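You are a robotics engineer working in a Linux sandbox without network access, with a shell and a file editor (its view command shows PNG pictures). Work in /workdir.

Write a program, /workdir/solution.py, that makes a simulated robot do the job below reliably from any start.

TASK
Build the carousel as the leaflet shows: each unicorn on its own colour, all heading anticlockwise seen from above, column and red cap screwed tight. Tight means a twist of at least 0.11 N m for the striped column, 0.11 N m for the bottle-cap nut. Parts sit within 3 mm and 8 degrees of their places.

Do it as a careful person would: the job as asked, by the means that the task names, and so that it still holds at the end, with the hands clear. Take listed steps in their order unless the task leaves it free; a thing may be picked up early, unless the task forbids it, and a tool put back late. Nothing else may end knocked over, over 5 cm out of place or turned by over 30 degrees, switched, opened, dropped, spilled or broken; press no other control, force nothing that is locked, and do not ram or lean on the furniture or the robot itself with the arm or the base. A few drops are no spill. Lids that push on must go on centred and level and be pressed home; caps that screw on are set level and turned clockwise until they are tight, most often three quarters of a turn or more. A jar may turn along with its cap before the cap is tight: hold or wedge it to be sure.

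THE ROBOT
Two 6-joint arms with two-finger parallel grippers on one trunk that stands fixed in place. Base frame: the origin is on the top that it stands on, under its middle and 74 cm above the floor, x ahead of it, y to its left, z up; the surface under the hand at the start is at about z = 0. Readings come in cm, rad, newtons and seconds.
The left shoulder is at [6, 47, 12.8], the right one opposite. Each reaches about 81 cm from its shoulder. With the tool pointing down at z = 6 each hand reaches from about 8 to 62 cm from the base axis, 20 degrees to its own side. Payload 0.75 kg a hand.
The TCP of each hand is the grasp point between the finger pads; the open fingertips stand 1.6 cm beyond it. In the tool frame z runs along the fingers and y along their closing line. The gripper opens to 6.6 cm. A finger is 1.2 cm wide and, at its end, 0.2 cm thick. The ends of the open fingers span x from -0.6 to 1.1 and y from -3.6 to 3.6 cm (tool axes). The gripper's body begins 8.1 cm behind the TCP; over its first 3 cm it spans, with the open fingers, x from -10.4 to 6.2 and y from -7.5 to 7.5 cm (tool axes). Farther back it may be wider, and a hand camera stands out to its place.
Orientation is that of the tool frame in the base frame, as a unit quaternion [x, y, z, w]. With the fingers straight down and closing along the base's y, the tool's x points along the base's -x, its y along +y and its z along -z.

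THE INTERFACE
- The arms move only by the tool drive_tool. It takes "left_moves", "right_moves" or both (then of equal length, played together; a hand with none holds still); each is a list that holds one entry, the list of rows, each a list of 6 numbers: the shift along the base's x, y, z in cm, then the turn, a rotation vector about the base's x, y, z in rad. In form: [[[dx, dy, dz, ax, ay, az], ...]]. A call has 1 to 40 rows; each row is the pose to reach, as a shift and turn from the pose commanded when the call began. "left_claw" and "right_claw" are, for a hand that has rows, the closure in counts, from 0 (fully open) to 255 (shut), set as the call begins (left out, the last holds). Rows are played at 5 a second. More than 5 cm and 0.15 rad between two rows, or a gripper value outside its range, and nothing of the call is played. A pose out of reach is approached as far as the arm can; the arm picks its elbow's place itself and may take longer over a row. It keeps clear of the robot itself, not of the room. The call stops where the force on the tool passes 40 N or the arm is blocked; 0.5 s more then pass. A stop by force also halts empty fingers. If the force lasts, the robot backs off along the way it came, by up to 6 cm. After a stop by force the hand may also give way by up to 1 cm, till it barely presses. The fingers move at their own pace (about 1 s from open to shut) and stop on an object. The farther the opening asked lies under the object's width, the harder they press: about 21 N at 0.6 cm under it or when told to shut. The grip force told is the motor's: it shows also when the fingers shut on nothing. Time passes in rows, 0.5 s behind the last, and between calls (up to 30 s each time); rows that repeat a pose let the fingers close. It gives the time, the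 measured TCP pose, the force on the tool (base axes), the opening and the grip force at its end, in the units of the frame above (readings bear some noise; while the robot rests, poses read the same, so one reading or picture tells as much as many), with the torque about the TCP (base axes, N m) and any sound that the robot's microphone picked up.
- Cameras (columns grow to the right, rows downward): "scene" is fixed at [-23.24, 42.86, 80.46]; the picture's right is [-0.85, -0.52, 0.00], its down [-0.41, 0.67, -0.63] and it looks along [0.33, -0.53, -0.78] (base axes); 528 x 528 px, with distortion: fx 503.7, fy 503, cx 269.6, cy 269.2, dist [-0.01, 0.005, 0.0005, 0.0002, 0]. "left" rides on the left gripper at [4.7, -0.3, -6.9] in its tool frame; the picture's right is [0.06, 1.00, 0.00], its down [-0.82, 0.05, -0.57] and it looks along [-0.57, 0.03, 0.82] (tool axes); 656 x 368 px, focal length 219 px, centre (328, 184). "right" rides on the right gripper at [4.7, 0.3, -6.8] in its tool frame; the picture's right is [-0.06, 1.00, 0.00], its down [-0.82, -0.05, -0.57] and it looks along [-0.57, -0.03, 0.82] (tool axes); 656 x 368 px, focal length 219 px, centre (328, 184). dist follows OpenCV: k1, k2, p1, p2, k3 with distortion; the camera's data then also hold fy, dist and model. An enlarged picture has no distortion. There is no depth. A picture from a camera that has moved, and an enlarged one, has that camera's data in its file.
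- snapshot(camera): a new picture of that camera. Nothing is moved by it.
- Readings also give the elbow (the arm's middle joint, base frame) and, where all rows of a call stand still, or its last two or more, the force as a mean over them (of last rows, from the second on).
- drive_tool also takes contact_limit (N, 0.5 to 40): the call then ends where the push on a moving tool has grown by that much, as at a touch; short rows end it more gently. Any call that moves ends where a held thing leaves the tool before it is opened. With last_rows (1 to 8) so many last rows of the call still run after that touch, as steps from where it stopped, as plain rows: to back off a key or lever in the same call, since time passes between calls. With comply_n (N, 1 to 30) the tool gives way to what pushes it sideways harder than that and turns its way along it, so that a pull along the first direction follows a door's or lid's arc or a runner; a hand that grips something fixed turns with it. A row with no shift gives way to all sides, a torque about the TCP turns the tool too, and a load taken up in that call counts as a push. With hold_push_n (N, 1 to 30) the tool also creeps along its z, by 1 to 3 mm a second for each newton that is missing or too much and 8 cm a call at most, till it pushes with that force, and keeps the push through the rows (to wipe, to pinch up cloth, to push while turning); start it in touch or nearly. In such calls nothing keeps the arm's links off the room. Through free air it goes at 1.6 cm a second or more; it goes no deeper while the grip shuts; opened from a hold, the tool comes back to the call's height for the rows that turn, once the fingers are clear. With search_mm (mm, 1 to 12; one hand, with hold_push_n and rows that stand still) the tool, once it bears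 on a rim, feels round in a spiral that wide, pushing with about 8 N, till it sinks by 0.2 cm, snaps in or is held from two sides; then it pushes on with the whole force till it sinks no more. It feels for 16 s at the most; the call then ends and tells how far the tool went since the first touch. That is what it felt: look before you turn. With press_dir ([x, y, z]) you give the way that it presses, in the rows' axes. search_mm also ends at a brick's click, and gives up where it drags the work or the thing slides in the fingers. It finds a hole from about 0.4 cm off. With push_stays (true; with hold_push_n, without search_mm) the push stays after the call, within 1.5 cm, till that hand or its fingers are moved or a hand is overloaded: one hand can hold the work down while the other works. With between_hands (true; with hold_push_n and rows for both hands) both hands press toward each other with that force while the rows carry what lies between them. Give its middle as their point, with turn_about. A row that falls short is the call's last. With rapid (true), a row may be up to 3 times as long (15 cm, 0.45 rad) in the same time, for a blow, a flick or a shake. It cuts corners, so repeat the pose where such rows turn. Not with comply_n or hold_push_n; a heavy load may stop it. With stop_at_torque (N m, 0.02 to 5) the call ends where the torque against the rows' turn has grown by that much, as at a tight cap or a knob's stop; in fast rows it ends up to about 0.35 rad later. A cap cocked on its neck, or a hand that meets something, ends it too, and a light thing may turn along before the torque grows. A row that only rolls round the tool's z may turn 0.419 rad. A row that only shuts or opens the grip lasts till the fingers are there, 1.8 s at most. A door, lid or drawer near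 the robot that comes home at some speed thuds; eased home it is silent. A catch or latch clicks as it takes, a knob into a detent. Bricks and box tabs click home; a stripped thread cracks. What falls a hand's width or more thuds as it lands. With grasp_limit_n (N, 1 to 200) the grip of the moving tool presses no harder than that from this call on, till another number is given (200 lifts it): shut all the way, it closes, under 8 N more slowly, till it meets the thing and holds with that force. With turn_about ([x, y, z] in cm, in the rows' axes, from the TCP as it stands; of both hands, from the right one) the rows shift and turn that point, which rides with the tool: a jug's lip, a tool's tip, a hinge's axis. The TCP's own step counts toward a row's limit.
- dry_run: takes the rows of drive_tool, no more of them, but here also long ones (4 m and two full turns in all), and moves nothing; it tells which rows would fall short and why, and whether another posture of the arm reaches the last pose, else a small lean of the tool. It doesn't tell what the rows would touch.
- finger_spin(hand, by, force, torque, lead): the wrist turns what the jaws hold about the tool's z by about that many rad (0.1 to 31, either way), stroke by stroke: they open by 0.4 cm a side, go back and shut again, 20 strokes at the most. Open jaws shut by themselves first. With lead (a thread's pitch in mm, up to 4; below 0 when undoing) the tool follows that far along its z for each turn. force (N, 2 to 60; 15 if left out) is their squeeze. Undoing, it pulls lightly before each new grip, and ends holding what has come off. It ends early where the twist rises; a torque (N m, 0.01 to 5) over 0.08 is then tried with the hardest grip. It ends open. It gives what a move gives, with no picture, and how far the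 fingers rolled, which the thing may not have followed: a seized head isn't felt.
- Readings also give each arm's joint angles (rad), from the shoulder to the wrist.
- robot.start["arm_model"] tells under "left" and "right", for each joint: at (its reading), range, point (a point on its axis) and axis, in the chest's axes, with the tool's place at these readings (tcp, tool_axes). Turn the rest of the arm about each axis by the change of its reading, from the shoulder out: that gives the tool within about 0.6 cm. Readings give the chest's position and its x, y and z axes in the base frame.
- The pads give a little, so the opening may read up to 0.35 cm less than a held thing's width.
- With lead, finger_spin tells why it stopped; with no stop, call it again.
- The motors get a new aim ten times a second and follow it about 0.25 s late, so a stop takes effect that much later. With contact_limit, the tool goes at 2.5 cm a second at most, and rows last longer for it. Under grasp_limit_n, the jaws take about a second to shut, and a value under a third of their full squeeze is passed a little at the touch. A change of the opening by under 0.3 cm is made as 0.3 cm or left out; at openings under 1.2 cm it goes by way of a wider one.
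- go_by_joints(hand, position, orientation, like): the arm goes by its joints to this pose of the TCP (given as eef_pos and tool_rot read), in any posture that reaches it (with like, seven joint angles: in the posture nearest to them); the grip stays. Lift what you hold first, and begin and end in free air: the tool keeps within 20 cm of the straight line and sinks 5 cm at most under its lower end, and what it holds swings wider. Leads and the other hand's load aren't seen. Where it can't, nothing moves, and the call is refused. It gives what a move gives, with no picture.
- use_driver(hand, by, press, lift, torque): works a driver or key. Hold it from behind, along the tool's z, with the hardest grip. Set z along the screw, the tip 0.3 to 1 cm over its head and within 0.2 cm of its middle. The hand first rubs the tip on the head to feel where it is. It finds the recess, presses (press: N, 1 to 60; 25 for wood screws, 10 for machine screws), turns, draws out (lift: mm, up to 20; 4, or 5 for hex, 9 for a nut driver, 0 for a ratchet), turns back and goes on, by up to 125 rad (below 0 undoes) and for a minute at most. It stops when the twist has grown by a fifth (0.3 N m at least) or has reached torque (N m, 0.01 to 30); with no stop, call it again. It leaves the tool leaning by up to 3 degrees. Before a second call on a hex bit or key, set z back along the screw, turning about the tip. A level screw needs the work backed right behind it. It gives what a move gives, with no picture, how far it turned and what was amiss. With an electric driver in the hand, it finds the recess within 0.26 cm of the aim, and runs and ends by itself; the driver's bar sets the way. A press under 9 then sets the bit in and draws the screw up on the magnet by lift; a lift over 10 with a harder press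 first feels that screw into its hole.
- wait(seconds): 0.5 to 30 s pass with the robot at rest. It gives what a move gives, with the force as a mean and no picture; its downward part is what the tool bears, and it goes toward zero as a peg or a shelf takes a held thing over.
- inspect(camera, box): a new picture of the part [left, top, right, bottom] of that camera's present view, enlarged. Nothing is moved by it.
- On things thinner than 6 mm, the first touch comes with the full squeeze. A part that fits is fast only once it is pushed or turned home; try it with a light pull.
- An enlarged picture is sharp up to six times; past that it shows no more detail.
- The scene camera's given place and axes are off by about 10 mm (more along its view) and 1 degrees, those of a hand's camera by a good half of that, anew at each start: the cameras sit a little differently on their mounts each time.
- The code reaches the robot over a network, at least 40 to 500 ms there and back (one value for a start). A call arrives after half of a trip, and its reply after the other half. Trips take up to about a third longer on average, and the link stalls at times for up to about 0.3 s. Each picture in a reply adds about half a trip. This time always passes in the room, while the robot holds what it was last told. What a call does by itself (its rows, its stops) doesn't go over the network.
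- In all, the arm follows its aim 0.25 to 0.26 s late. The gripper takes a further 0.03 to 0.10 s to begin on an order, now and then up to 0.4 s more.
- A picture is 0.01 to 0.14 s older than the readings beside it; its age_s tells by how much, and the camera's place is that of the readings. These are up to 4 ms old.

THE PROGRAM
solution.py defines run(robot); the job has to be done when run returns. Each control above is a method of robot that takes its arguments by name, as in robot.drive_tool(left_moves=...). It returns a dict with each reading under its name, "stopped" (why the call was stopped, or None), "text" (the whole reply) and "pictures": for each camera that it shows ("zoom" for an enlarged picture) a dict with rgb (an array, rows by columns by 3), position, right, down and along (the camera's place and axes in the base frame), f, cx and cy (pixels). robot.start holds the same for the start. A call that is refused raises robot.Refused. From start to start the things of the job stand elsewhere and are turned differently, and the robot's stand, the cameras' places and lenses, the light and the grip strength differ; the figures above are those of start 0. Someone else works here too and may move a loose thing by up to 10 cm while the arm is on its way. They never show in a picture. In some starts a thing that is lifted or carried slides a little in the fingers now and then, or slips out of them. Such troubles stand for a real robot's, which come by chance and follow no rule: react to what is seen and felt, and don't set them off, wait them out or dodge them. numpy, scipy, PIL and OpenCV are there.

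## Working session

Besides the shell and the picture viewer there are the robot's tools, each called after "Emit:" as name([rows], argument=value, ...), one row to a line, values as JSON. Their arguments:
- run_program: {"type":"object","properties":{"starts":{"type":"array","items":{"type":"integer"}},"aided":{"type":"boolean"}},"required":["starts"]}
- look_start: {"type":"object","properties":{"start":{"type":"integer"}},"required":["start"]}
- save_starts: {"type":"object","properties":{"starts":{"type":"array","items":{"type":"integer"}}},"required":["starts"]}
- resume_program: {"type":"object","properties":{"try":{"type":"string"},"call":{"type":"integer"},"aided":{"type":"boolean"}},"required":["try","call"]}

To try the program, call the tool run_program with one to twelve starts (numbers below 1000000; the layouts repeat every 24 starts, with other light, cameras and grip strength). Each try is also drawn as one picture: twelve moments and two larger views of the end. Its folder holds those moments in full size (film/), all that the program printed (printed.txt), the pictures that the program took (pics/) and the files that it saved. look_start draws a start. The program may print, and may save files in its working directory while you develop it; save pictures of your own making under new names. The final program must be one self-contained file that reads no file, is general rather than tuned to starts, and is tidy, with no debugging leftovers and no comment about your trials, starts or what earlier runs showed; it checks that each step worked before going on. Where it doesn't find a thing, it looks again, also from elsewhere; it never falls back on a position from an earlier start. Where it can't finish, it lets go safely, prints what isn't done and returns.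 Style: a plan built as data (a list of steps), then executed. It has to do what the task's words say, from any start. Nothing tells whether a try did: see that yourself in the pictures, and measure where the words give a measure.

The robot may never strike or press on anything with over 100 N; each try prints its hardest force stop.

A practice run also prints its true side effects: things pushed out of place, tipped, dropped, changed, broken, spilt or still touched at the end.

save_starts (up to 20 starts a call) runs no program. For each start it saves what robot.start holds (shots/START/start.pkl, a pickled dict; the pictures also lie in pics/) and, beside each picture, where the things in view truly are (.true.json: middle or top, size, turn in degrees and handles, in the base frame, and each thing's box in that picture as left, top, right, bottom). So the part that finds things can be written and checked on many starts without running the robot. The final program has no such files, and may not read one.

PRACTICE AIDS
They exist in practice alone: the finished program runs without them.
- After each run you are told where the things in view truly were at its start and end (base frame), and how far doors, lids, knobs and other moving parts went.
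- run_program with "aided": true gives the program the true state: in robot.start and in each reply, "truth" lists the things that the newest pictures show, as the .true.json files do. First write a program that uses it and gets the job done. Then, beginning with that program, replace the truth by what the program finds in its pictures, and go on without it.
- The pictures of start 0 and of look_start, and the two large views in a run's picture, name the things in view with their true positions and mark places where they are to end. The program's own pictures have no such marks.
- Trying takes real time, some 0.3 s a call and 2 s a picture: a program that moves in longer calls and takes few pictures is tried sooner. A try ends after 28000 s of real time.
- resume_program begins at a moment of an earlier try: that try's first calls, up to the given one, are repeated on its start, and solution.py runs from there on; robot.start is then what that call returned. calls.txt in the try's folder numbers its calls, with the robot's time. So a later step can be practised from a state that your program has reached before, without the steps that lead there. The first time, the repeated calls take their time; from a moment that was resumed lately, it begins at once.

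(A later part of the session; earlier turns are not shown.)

View /workdir/w/a.png

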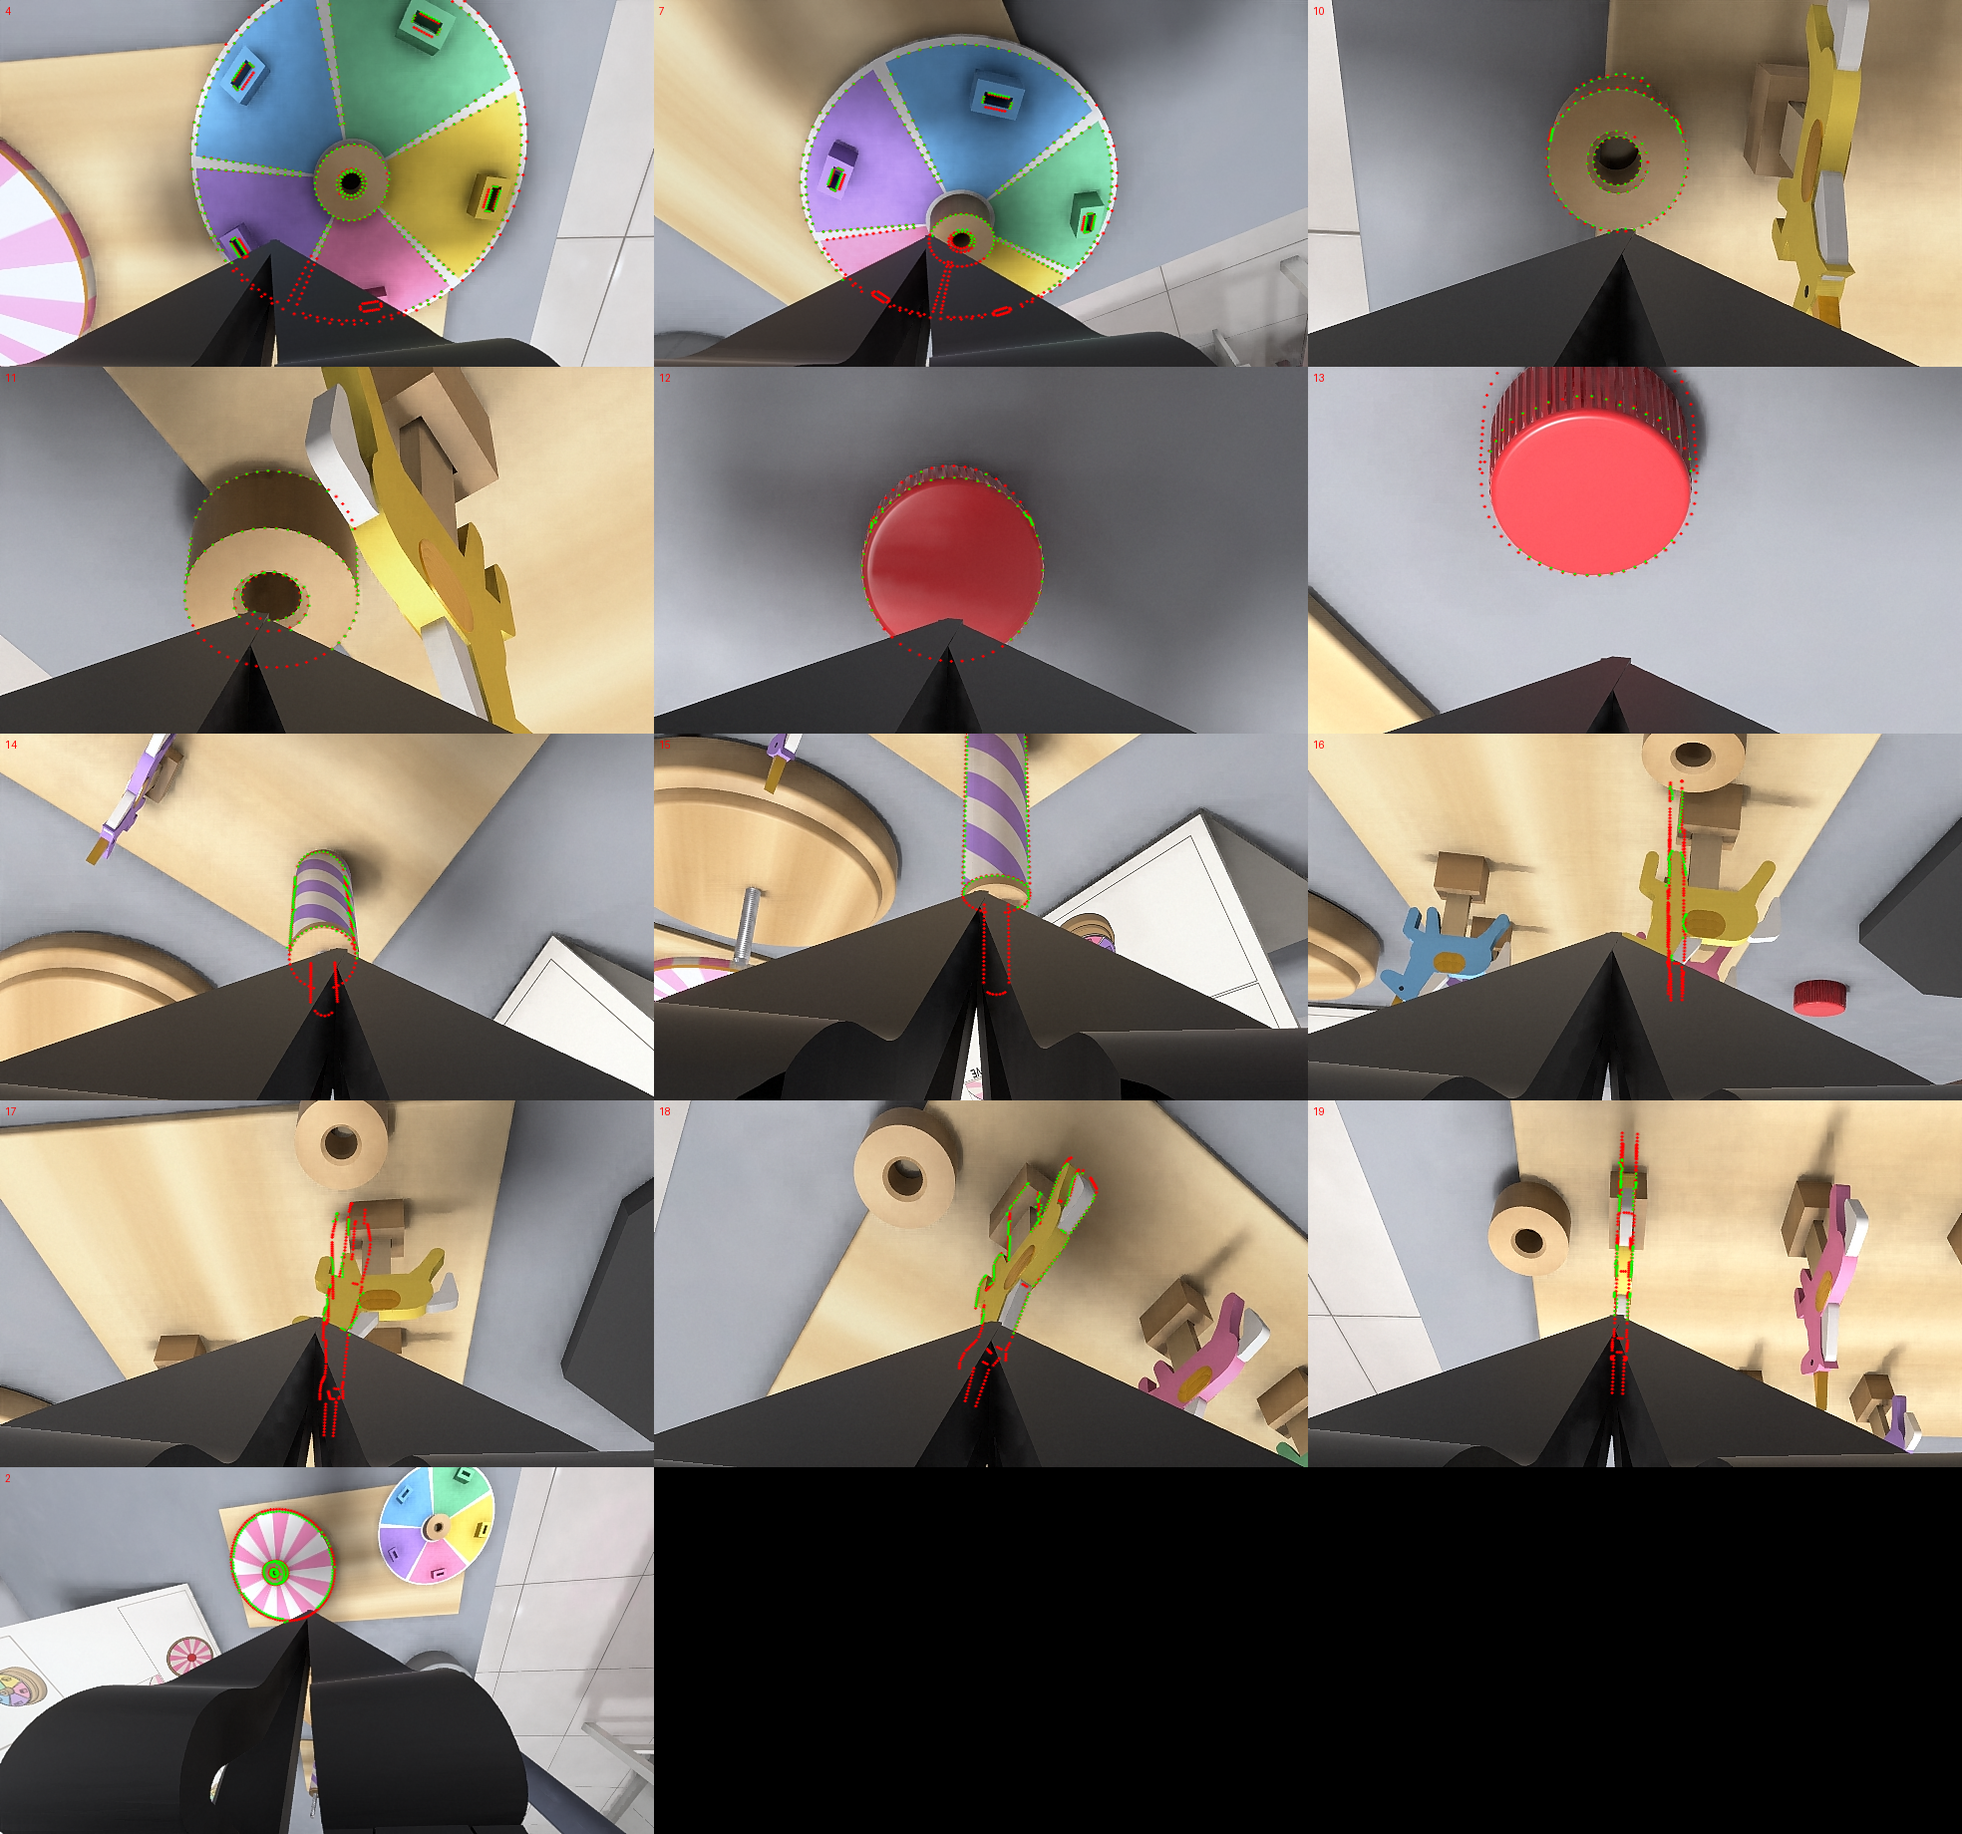

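```bash
cd /workdir/s; wc -l *.py; cat a_geo.py b_vis.py
```

```text
   99 a_geo.py
  216 b_vis.py
  262 c_parts.py
  228 d_arm.py
   22 dev.py
   61 exp1.py
   23 exp2.py
  911 total
"""Builds the unicorn carousel: spacer, deck, column, five unicorns, canopy and cap. Lengths are in cm."""
import copy
from functools import lru_cache

import cv2
import numpy as np
from scipy.optimize import least_squares
from scipy.spatial import cKDTree
from scipy.spatial.transform import Rotation


class Trouble(Exception):
    """A step did not go as it should."""


# ---------------------------------------------------------------- geometry

UP = np.array([0., 0., 1.])


def norm(v):
    return np.linalg.norm(v, axis=-1)


def unit(v):
    v = np.asarray(v, float)
    return v / np.maximum(norm(v), 1e-9)[..., None]


def ramp(x, a, b):
    return np.clip((x - a) / (b - a), 0, 1)


def wrap(angle):
    return (angle + np.pi) % (2 * np.pi) - np.pi


def pose(place=(0, 0, 0), turn=(0, 0, 0)):
    """A 4 x 4 pose from a place and a rotation vector or matrix."""
    T, turn = np.eye(4), np.array(turn, float)
    T[:3, :3] = turn if turn.ndim == 2 else cv2.Rodrigues(turn)[0]
    T[:3, 3] = place
    return T


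def inv(T):
    return pose(-T[:3, 3] @ T[:3, :3], T[:3, :3].T)


def moved(T, X):
    return np.asarray(X, float) @ T[:3, :3].T + T[:3, 3]


def rotvec(T):
    return Rotation.from_matrix(T[:3, :3]).as_rotvec()


def gap_to(A, B):
    """The shift and the turn that lead from pose A to pose B."""
    return np.r_[B[:3, 3] - A[:3, 3], rotvec(B @ inv(A))]


def shifted(T, by):
    return pose(by) @ T


def raised(T, height):
    return shifted(T, height * UP)


def between(A, B, share):
    gap = gap_to(A, B) * share
    return pose(A[:3, 3] + gap[:3], pose(turn=gap[3:])[:3, :3] @ A[:3, :3])


def yawed(degrees, place=(0, 0, 0)):
    return pose(place, np.radians(degrees) * UP)


def yaw_of(T):
    return np.degrees(np.arctan2(T[1, 0] - T[0, 1], T[0, 0] + T[1, 1]))


def tilt_of(T):
    return np.degrees(np.arccos(np.clip(T[2, 2], -1, 1)))


def hand_pose(place, yaw, pitch=0):
    """Fingers down, the camera looking toward yaw, and the fingertips swung that way by pitch (degrees)."""
    return yawed(yaw, place) @ pose(turn=(0, np.radians(180 - pitch), 0))


def ring(n, start=0, end=2 * np.pi):
    a = start + (end - start) * (np.arange(n) + .5) / n
    return np.c_[np.cos(a), np.sin(a), 0 * a]


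def bearing(degrees):
    return yawed(degrees)[:3, 0]


# ---------------------------------------------------------------- pictures

# Middle and half width of the hue (degrees), least and most saturation.
PAINTS = {'wood': (32, 13, .2, .72), 'yellow': (54, 9, .42, 1), 'gold': (39, 8, .66, 1), 'green': (143, 24, .2, 1),
          'blue': (205, 15, .28, 1), 'purple': (277, 24, .19, 1), 'pink': (333, 14, .2, .6), 'red': (357, 10, .5, 1)}


def likeness(rgb, paints):
    """How well colours fit any of the named paints, from 0 to 1. A leading '!' asks for none of them."""
    if paints == 'any':
        return np.ones(rgb.shape[:-1], np.float32)
    hsv = cv2.cvtColor(np.ascontiguousarray(rgb, np.float32).reshape(-1, 1, 3), cv2.COLOR_RGB2HSV)
    h, s, v = np.moveaxis(hsv.reshape(rgb.shape), -1, 0)
    best = np.zeros_like(h)
    for name in paints.lstrip('!').split():
        if name == 'grey':
            match = ramp(s, .32, .18)
        elif name == 'white':
            match = ramp(s, .32, .18) * ramp(v, 50, 80)
        elif name == 'black':
            match = ramp(v, 135, 95) * ramp(s * v, 45, 25)
        else:
            hue, half, least, most = PAINTS[name]
            match = (ramp(np.abs((h - hue + 180) % 360 - 180), half + 6, half) * ramp(v, 12, 28)
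                     * ramp(s, least - .07, least + .03) * ramp(s, most + .1, most))
        best = np.maximum(best, match)
    return 1 - best if paints[0] == '!' else best


class View:
    """A picture, its camera's pose, and a mask of what is covered in it."""

    def __init__(self, picture):
        self.image = picture['rgb'].astype(np.float32)
        self.focal, self.centre = picture['f'], np.array([picture['cx'], picture['cy']]) - .5
        axes = Rotation.from_matrix(np.c_[picture['right'], picture['down'], picture['along']])
        self.T = pose(picture['position'], axes.as_matrix())
        self.covered = np.zeros(self.image.shape[:2], np.uint8)
        self.maps = {}

    def moved(self, T):
        other = copy.copy(self)
        other.T, other.covered = T @ self.T, self.covered.copy()
        return other

    def halved(self):
        if 'half' not in self.maps:
            self.maps['half'] = cv2.pyrDown(self.image), {}
        other = copy.copy(self)
        (other.image, other.maps), other.covered = self.maps['half'], self.covered[::2, ::2]
        other.focal, other.centre = self.focal / 2, self.centre / 2
        return other

    def eye(self, T):
        """The camera's place in the frame T."""
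        return moved(inv(T), self.T[:3, 3])

    def project(self, X):
        d = moved(inv(self.T), X)
        return self.centre + self.focal * d[..., :2] / np.maximum(d[..., 2:], .02)

    def cover(self, points):
        """Masks the convex body that these points span."""
        points = points[moved(inv(self.T), points)[:, 2] > .3]
        if len(points) > 2:
            hull = cv2.convexHull(np.round(self.project(points)).clip(-30000, 30000).astype(np.int32))
            cv2.fillConvexPoly(self.covered, hull, 1)
            cv2.polylines(self.covered, [hull], True, 1, 5)

    def pixels(self, uv):
        height, width = self.covered.shape
        return (uv[..., 1] + .5).clip(0, height - 1).astype(int), (uv[..., 0] + .5).clip(0, width - 1).astype(int)

    def sees(self, uv, margin=2):
        inside = (uv > margin) & (uv < np.array(self.covered.shape[::-1]) - 1 - margin)
        return inside[..., 0] & inside[..., 1] & (self.covered[self.pixels(uv)] == 0)

    def sample(self, uv):
        return cv2.remap(self.image, uv.astype(np.float32), None, cv2.INTER_CUBIC,
                         borderMode=cv2.BORDER_REPLICATE).clip(0, 255)

    def paint(self, paints):
        """The likeness of each pixel to these paints."""
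        if paints not in self.maps:
            if paints == 'hole':
                value = cv2.GaussianBlur(self.image.max(2), (0, 0), .6)
                size = int(self.focal / 9) | 1
                around = cv2.morphologyEx(value, cv2.MORPH_CLOSE, np.ones((size, size), np.uint8))
                self.maps[paints] = ramp(value / (around + 1), .8, .5)
            else:
                self.maps[paints] = likeness(self.image, paints)
        return self.maps[paints]


class Edge:
    """Points of an outline, the step from each to the next, the way out of it, and the paints on its two sides."""

    def __init__(self, X, along, out, inside='any', outside='any', shown=True, weight=1., darker=0):
        self.X, self.along, self.out = X, np.broadcast_to(along, X.shape), np.broadcast_to(out, X.shape)
        self.kind = inside, outside, weight, darker
        self.shown = np.ones(len(X), bool) & shown

    def facing(self, eye, sign=1, least=0.):
        self.shown &= sign * (unit(eye - self.X) * self.out).sum(1) > least
        return self


def merged(edges):
    """The shown points of these edges, as one edge of each kind."""
    return [Edge(*(np.concatenate([getattr(edge, name)[edge.shown] for edge in edges if edge.kind == kind])
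                   for name in ('X', 'along', 'out')), *kind[:2], True, *kind[2:])
            for kind in dict.fromkeys(edge.kind for edge in edges)]


def circle(radius, z, n, *paints, arc=(0, 2 * np.pi), **more):
    u = ring(n, *arc)
    return Edge(u * radius + z * UP, np.cross(UP, u) * radius * (arc[1] - arc[0]) / n, u, *paints, **more)


def line(a, b, n, out, *paints, **more):
    a, b = np.asarray(a, float), np.asarray(b, float)
    return Edge(a + np.outer((np.arange(n) + .5) / n, b - a), (b - a) / n, np.asarray(out, float), *paints, **more)


def flanks(radius, low, high, eye, n, *paints, **more):
    """The two sides of an upright cylinder, as the eye sees them."""
    distance = max(norm(eye[:2]), 1e-6)
    spread = np.arccos(min(radius / distance, 1))
    ways = [bearing(np.degrees(np.arctan2(eye[1], eye[0]) + sign * spread)) for sign in (-1, 1)]
    return [line(u * radius + low * UP, u * radius + high * UP, n, u, *paints, shown=distance > 1.3 * radius, **more)
            for u in ways]


def rounded_rim(radius, z, rounding, eye, n, *paints, **more):
    """The upper rim of a cylinder with a rounded edge, where it is a silhouette."""
    u = ring(n)
    core = u * (radius - rounding) + (z - rounding) * UP
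    outward, upward = ((eye - core) * u).sum(1), eye[2] - core[:, 2]
    slope = np.arctan2(upward, outward) - np.arccos(np.minimum(rounding / np.hypot(outward, upward), 1))
    normal = u * np.cos(slope)[:, None] + np.outer(np.sin(slope), UP)
    return Edge(core + rounding * normal, np.cross(UP, u) * radius * 2 * np.pi / n, normal, *paints,
                shown=(slope > 0) & (slope < np.pi / 2), **more)


def find_edges(view, edges, T, reach):
    """Seeks the picture's edge across each outline point, up to reach pixels away.

    Gives the points, their finds, normals and weights, and the weight of all that was sought."""
    across = np.arange(-int(reach) - 4, int(reach) + 4.1, .5)
    found, sought = [(np.zeros((0, 3)), np.zeros((0, 2)), np.zeros((0, 2)), np.zeros(0))], 0.
    for edge in merged(edges):
        inside, outside, weight, darker = edge.kind
        uv = view.project(moved(T, edge.X))
        use = view.sees(uv, 3)
        if not use.any():
            continue
        X, uv = edge.X[use], uv[use]
        tangent = view.project(moved(T, X + .1 * edge.along[use])) - uv
        weight, tangent = weight * np.minimum(norm(tangent) / .3, 1), unit(tangent)
        normal = tangent[:, ::-1] * [1, -1]
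        normal[((view.project(moved(T, X + .01 * edge.out[use])) - uv) * normal).sum(1) < 0] *= -1
        spots = uv[:, None] + across[:, None] * normal[:, None]
        profile = sum(view.sample(spots + k * tangent[:, None]) for k in (-1, 0, 1)) / 3
        change = np.roll(profile, -2, 1) - np.roll(profile, 2, 1)
        light = change.mean(2)
        strength = np.sqrt(light ** 2 + 2 * ((change - light[..., None]) ** 2).sum(2))
        score = np.sqrt(ramp(strength / (profile.mean(2) + 30), .03, .25))
        score *= np.roll(likeness(profile, inside), 4, 1) * np.roll(likeness(profile, outside), -4, 1)
        score *= (strength >= np.roll(strength, 1, 1)) & (strength >= np.roll(strength, -1, 1))
        score *= (darker * light >= 0) & (np.abs(across) <= reach) & view.sees(spots)
        row, best = np.arange(len(X)), np.argmax(score * np.exp(-.7 * (across / reach) ** 2), 1).clip(1, len(across) - 2)
        before, peak, after = (strength[row, best + k] for k in (-1, 0, 1))
        offset = across[best] + np.clip(.25 * (before - after) / np.minimum(before - 2 * peak + after, -1e-3), -.25, .25)
        good = score[row, best] > .2
        sought += weight.sum()
        found.append((X[good], (uv + offset[:, None] * normal)[good], normal[good], (weight * score[row, best])[good]))
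    return [np.concatenate(column) for column in zip(*found)], sought


class Fit:
    """The pose within reach of a guess that puts an outline on the pictures' edges.

    slack is the spread of the guess along and about its own axes (cm, rad). share tells how much of the visible
    outline lies on edges, and support how much outline that is."""

    def __init__(self, views, outline, guess, slack, reach=.6):
        prior = np.diag(1 / np.r_[np.broadcast_to(slack[0], 3), np.broadcast_to(slack[1], 3)] ** 2)
        T, rounds_left = guess, 2
        while rounds_left:
            finds = []
            for view in views:
                pixels = reach * view.focal / norm(view.eye(T))
                while pixels > 9:
                    view, pixels = view.halved(), pixels / 2
                finds.append((view, max(pixels, 2.5), *find_edges(view, outline(view.eye(T)), T, max(pixels, 2.5))))
            for turn in range(4):
                off = inv(guess) @ T
                H, b, self.support = prior.copy(), -prior @ np.r_[off[:3, 3], rotvec(off)], 0.
                for view, pixels, (X, uv, normal, weight), _ in finds:
                    seen, scale = inv(view.T) @ T, max(.5, pixels / (1 + 1.3 * turn))
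                    d = moved(seen, X)
                    miss = ((uv - view.project(moved(T, X))) * normal).sum(1)
                    G = np.c_[normal, -(normal * d[:, :2]).sum(1) / d[:, 2]] * (view.focal / d[:, 2:]) @ seen[:3, :3]
                    J = np.c_[G, np.cross(X, G)]
                    w = weight / (1 + (miss / scale) ** 2) ** 2 / (2 * scale) ** 2
                    H += J.T @ (J * w[:, None])
                    b += J.T @ (w * miss)
                    self.support += weight[np.abs(miss) < 1.2].sum()
                step = np.linalg.solve(H, b)
                T = T @ pose(step[:3], step[3:])
            rounds_left -= all(reach * view.focal / norm(view.eye(T)) < 4 for view in views)
            reach *= .6
        self.T, self.spread = T, np.sqrt(np.diag(np.linalg.inv(H)))
        self.share = self.support / max(sum(find[3] for find in finds), 1)
```

```bash
cd /workdir/s; cat c_parts.py
```

```text
# ---------------------------------------------------------------- the parts
# Each has its origin in the middle of its underside. level is where that lies in the finished carousel.

COLOURS = ['pink', 'yellow', 'green', 'blue', 'purple']  # the deck's fields, anticlockwise
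STUD = .39
SLOT_RADIUS, SLOT_TOP = 5.45, 1.62


def rings(n, *sizes):
    return np.concatenate([ring(n) * radius + z * UP for radius, z in sizes])


def stud_outline(low, top, eye):
    end = circle(.29, top, 16, '!wood').facing(eye, -1, .2)
    return flanks(STUD, low + .3, top - .2, eye, 20, '!wood') + [end]


def bore_outline(top):
    return [circle(.44, top - .11, 20, darker=1), circle(.56, top, 20, 'wood', 'wood', weight=.3)]


class Part:
    """A round part made of upright cylinders: radius, bottom, top, and the place of the axis if it is off the middle."""
    name, solids, level, turns = '', [], 0., [0]

    def __init__(self):
        self.T = None
        self.cylinders = [(solid + (0, 0))[:5] for solid in self.solids]
        self.hulls = [rings(12, (r, low), (r, high)) + [x, y, 0] for r, low, high, x, y in self.cylinders]

    @property
    def size(self):
        return np.ptp(np.concatenate(self.hulls), axis=0).max()

    def frame(self, T, margin=1.):
        """Points around the part at pose T, for a picture to take in."""
        points = np.concatenate(self.hulls)
        return moved(T, points + margin * np.sign(points - points.mean(0)))

    def distance(self, X):
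        """How far points lie outside the part."""
        sides = np.array([(norm(X[:, :2] - [x, y]) - r, np.maximum(low - X[:, 2], X[:, 2] - high))
                          for r, low, high, x, y in self.cylinders])
        return (np.linalg.norm(sides.clip(0), axis=1) + sides.max(1).clip(None, 0)).min(0)

    def hides(self, X, eye, shrink=0.):
        """Whether the part stands between points and the eye."""
        way, hidden = eye - X, np.zeros(len(X), bool)
        rise = np.where(np.abs(way[:, 2]) < 1e-6, 1e-6, way[:, 2])
        for r, low, high, x, y in self.cylinders:
            enter, leave = np.sort([(low + shrink - X[:, 2]) / rise, (high - shrink - X[:, 2]) / rise], axis=0).clip(0, 1)
            off = X[:, :2] - [x, y]
            nearest = np.clip(-(off * way[:, :2]).sum(1) / (norm(way[:, :2]) ** 2 + 1e-9), enter, leave)
            hidden |= (leave > enter) & (norm(off + way[:, :2] * nearest[:, None]) < r - shrink)
        return hidden

    def outline(self, eye):
        edges = merged(self.edges(eye))
        hidden = self.hides(np.concatenate([edge.X for edge in edges]), eye, .12)
        for edge, gone in zip(edges, np.split(hidden, np.cumsum([len(edge.X) for edge in edges]))):
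            edge.shown &= ~gone
        return edges


class Base(Part):
    name, solids = 'base', [(8, 0, 1.8), (7.7, 1.8, 2.2), (7.18, 2.2, 2.7), (6.9, 2.7, 3.03), (STUD + .15, 3.03, 7.6)]
    spots = [(rings(6, (3, 3), (6, 3)), 'wood', 1), (rings(16, (7.4, 2.2)), 'wood', 1), (rings(20, (9.2, 1.5)), '!wood', .85)]

    def edges(self, eye):
        upper = rounded_rim(7.18, 3.03, .44, eye, 90, 'wood', '!wood')
        behind = upper.X + (upper.X - eye) * ((upper.X[:, 2] - 2.1) / (eye[2] - upper.X[:, 2]))[:, None]
        upper.shown &= norm(behind[:, :2]) > 8
        return [rounded_rim(8, 2.2, .445, eye, 90, 'wood', '!wood'), upper,
                circle(7.18, 2.2, 70, 'wood', 'wood', weight=.3).facing(eye, 1, .3),
                circle(STUD, 3.03, 12, '!wood', 'wood', weight=.5).facing(eye)] + stud_outline(3.03, 7.6, eye)

    def outline(self, eye):
        edges = self.edges(eye)
        for edge in edges[:3]:
            edge.shown &= ~self.hides(edge.X, eye, .12)
        return edges


class Spacer(Part):
    name, solids, level = 'spacer', [(1.3, 0, 1.4)], 3.03
    spots = [(rings(6, (.28, 1.25)), 'hole', .7), (rings(10, (.95, 1.4)), 'wood', 1), (rings(10, (.95, 1.4)), '!hole', .9)]

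    def edges(self, eye):
        return [circle(1.3, 1.4, 50, 'wood'), circle(1.3, 0, 50, 'wood', weight=.4).facing(eye, 1, .1),
                *flanks(1.3, .1, 1.3, eye, 8, 'wood'), *bore_outline(1.4)]


class Deck(Part):
    name, level, turns = 'deck', 4.43, range(0, 360, 15)
    solids = [(6.9, 0, .46), (1.385, .46, 2)] + [(.95, .46, SLOT_TOP, *(SLOT_RADIUS * bearing(72 * k)[:2])) for k in range(5)]
    spots = [(np.array([r * bearing(72 * k + a) + .46 * UP for r in (2.8, 5.9) for a in (-22, 22)]), colour, 1)
             for k, colour in enumerate(COLOURS)]

    @staticmethod
    def slot(colour):
        """Where the unicorn of that colour stands on the deck."""
        return yawed(72 * COLOURS.index(colour)) @ yawed(90, (SLOT_RADIUS, 0, .46))

    def edges(self, eye):
        edges = [circle(6.9, .46, 70, 'white', '!white', weight=.3).facing(eye, -1), circle(1.385, 2, 40, 'wood'),
                 *bore_outline(2)]
        half = np.pi / 5 - .037
        for k, colour in enumerate(COLOURS):
            middle = 2 * np.pi * k / 5
            edges.append(circle(6.694, .46, 20, colour, '!' + colour, arc=(middle - .93 * half, middle + .93 * half)))
            for sign in (-1, 1):
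                u = bearing(np.degrees(middle + sign * half))
                edges.append(line(2 * u + .46 * UP, 6.5 * u + .46 * UP, 14, sign * np.cross(UP, u), colour, '!' + colour))
                u, v = bearing(72 * k), bearing(72 * k + 90)
                mouth = u * SLOT_RADIUS + SLOT_TOP * UP
                for out, along, n in ((.2 * u, .38 * v, 8), (.468 * v, .12 * u, 3)):
                    edges.append(line(mouth + sign * out - along, mouth + sign * out + along, n, sign * unit(out),
                                      'any', colour, darker=1))
        return edges


class Column(Part):
    name, solids, level = 'column', [(1.1, 0, 9), (STUD, 9, 12.4)], 6.43
    side = np.outer(np.linspace(.5, 6.5, 13), UP)
    spots = [(side, 'purple', .3), (side, 'white', .25), (rings(8, (.85, 9)), 'wood', .6),
             (rings(10, (2.2, 9)), '!purple', .85)]

    def edges(self, eye):
        return [circle(1.1, 9, 40, 'wood'), circle(1.1, 0, 40, weight=.5).facing(eye, 1, .05),
                *flanks(1.1, .3, 8.7, eye, 40, 'purple white'), *stud_outline(9, 12.4, eye)]


class Canopy(Part):
    name, level = 'canopy', 13.
    solids = [(7.2, 0, .96), (5.2, .96, 1.7), (3.2, 1.7, 2.5), (1.348, 2.5, 4.8)]
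    roof = np.r_[rings(17, (3.5, 2.4)), rings(23, (6.3, 1.3))]
    spots = [(roof, 'pink', .35), (roof, 'white', .3), (roof, 'pink white', .9), (rings(6, (.95, 4.8)), 'wood', .9),
             (rings(14, (8.3, .5)), '!pink', 1)]

    def edges(self, eye):
        return [circle(7.2, .96, 120, 'pink white', '!pink'), circle(1.348, 4.8, 40, 'wood'),
                circle(1.348, 3.19, 30, 'wood', 'pink white', weight=.5).facing(eye),
                *flanks(1.348, 3.4, 4.7, eye, 6, 'wood', '!wood'), *bore_outline(4.8)]


class Cap(Part):
    name, solids, level = 'cap', [(1.5, 0, 1.4)], 17.8
    spots = [(rings(4, (.4, 1.4), (1.1, 1.4)), 'red', 1), (rings(10, (2.6, .7)), '!red', .9)]

    def edges(self, eye):
        return [circle(1.47, 1.37, 50, 'red', '!red').facing(eye, -1), circle(1.47, 1.37, 50, 'red', weight=.3).facing(eye),
                circle(1.5, 0, 50, 'red', '!red').facing(eye), *flanks(1.5, .1, 1.25, eye, 8, 'red', '!red')]


class Unicorn(Part):
    """A flat figure on a stick, heading along its x."""
    turns = range(0, 360, 20)
    # Runs of its rim: paint, half the thickness, corners (x, z).
    rim = [('wood', .16, [(-.45, 3.3), (-.45, .12), (-.33, 0), (.33, 0), (.45, .12)]),
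           ('coat', .18, [(.45, 3.3), (.71, 2.29), (.89, 2.2), (1.08, 2.29), (1.05, 3.31), (1.45, 3.17), (1.4, 2.41),
                          (1.58, 2.29), (1.78, 2.39), (1.88, 3.49), (1.42, 3.82), (1.49, 4.14), (1.43, 4.83), (1.6, 5.13),
                          (2.2, 4.94), (2.41, 5.1), (2.39, 5.45)]),
           ('gold', .13, [(1.73, 5.98), (2.05, 7.08)]),
           ('coat', .18, [(1.49, 6.08), (1.15, 6.09), (.94, 6.53)]),
           ('white', .15, [(.93, 6.18), (.72, 6.05)]),
           ('coat', .18, [(-.02, 4.88), (-1.15, 4.85)]),
           ('white', .15, [(-1.41, 4.69), (-2.18, 4.59), (-2.39, 4.32), (-2.27, 3.32), (-2.14, 3.34), (-1.86, 4.08)]),
           ('coat', .18, [(-1.68, 4.16), (-1.65, 3.87), (-1.57, 3.65), (-2.14, 2.36), (-2.01, 2.18), (-1.77, 2.22),
                          (-1.02, 3.31)])]
    solids = [(.45, 0, 3.3), (.8, 2.2, 4.8, -1.6, 0), (.8, 3.3, 5.5), (.8, 2.2, 7.1, 1.6, 0)]

    def __init__(self, colour):
        super().__init__()
        self.colour, self.name = colour, f'{colour} unicorn'
        self.corners = np.array([(x, 0, z) for _, _, run in self.rim for x, z in run])
        self.sides = [(colour if paint == 'coat' else paint, half) for paint, half, run in self.rim for _ in run]
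        self.hulls = [np.r_[part + [0, .2, 0], part - [0, .2, 0]] for part in (self.corners[:6], self.corners[5:])]
        figure = np.ones((500, 500), np.uint8)
        cv2.fillPoly(figure, [np.round(self.corners[:, ::2] * 40 + [250, 100]).astype(np.int32)], 0)
        self.outside = (cv2.distanceTransform(figure, cv2.DIST_L2, 5) - cv2.distanceTransform(1 - figure, cv2.DIST_L2, 5)) / 40
        body = [(-1.3, 4.2), (-.9, 3.7), (0, 3.6), (.9, 3.8), (1, 4.5), (1.2, 5.3), (1.9, 5.4), (-1.8, 2.6), (1.6, 2.9)]
        self.spots = [(np.array([(x, 0, z) for x, z in body]), colour, .7),
                      (np.array([(x, y, 6) for x in (-1.5, 0) for y in (-1.3, 1.3)] + [(-3.4, 0, 4), (3.4, 0, 4)]),
                       '!' + colour, .7),
                      (np.array([(-2.1, 0, 4.3), (.45, 0, 5.4), (1.75, 0, 6.4)]), '!' + colour, .7)]

    def off_rim(self, X):
        cell = X[..., ::2] * 40 + [250, 100]
        within = cell.clip(0, 499)
        return self.outside[within[..., 1].astype(int), within[..., 0].astype(int)] + norm(cell - within) / 40

    def distance(self, X):
        return np.hypot(self.off_rim(X).clip(0), (np.abs(X[:, 1]) - .2).clip(0))

    def hides(self, X, eye, shrink=0.):
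        way = unit(eye - X)
        drift = np.where(np.abs(way[:, 1]) < 1e-4, 1e-4, way[:, 1])
        half = .2 - shrink / 1.6
        enter, leave = np.sort([(-half - X[:, 1]) / drift, (half - X[:, 1]) / drift], axis=0).clip(0, norm(X) + 7)
        rays = X + way * np.linspace(enter, leave, 24)[..., None]
        return (leave > enter) & (self.off_rim(rays) < .05 - shrink).any(0)

    def edges(self, eye):
        near = np.array([0, np.sign(eye[1]) or 1, 0])
        ends = np.roll(self.corners, -1, 0)
        outs = unit(np.cross([0, 1, 0], ends - self.corners))
        seen = ((eye - self.corners) * outs).sum(1) > 0
        edges = []
        for k, (a, b, out, (paint, half)) in enumerate(zip(self.corners, ends, outs, self.sides)):
            paints = (paint, 'any' if paint in ('wood', 'white') else '!' + paint)
            a, b, n = .95 * a + .05 * b, .05 * a + .95 * b, int(norm(b - a) / .12) + 2
            if seen[k]:
                edges.append(line(a - half * near, b - half * near, n, -near, *paints))
            if seen[k] != (abs(eye[1]) > half):
                edges.append(line(a + half * near, b + half * near, n, near if seen[k] else out, *paints))
            corner, before = self.corners[k], self.sides[k - 1][0]
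            if seen[k] and seen[k - 1] and before != paint:
                edges.append(line(corner - .08 * near, corner + .08 * near, 3, unit(a - b), paint, before))
        return edges


class Mast(Part):
    name, solids = 'mast', [(5.7, 0, 8), (3.3, 8, 70)]


# ---------------------------------------------------------------- finding parts

def paint_scores(views, part, places, turn):
    """How much the pictures look like the part at each of these places, from 0 to 1."""
    total, count = np.zeros(len(places)), np.zeros(len(places))
    for view in views:
        score, shown = np.ones(len(places)), []
        for points, paint, expected in part.spots:
            uv = view.project(places[:, None] + moved(turn, points))
            sees, match = view.sees(uv), view.paint(paint.lstrip('!'))[view.pixels(uv)]
            match = 1 - match if paint[0] == '!' else match
            score *= np.minimum((match * sees).sum(1) / np.maximum(sees.sum(1), 1) / expected, 1.05)
            shown.append(sees.mean(1))
        good = (np.min(shown, axis=0) > .3) & (np.mean(shown, axis=0) > .6)
        total += score * good
        count += good
    return total / (count + .2)


def candidates(views, part, low, high, most=4):
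    """The likeliest upright poses of a part between two corners, best first, with their scores."""
    step = np.clip(part.size / 12, .25, 1.)
    places = np.stack(np.meshgrid(*[np.arange(a, b + .01, step) for a, b in zip(low, high)]), -1).reshape(-1, 3)
    points, paint, _ = part.spots[0]
    hint = sum(view.paint(paint)[view.pixels(view.project(places + points.mean(0) * UP))] for view in views)
    places = places[hint > .2] if part.size < 8 else places
    if not len(places):
        return []
    scores = np.array([paint_scores(views, part, places, yawed(turn)) for turn in part.turns])
    found = []
    while len(found) < most and scores.max() > .08:
        turn, k = np.unravel_index(scores.argmax(), scores.shape)
        found.append((scores[turn, k], yawed(part.turns[turn], places[k])))
        scores[:, norm(places - places[k]) < part.size / 2] = 0
    return found
```

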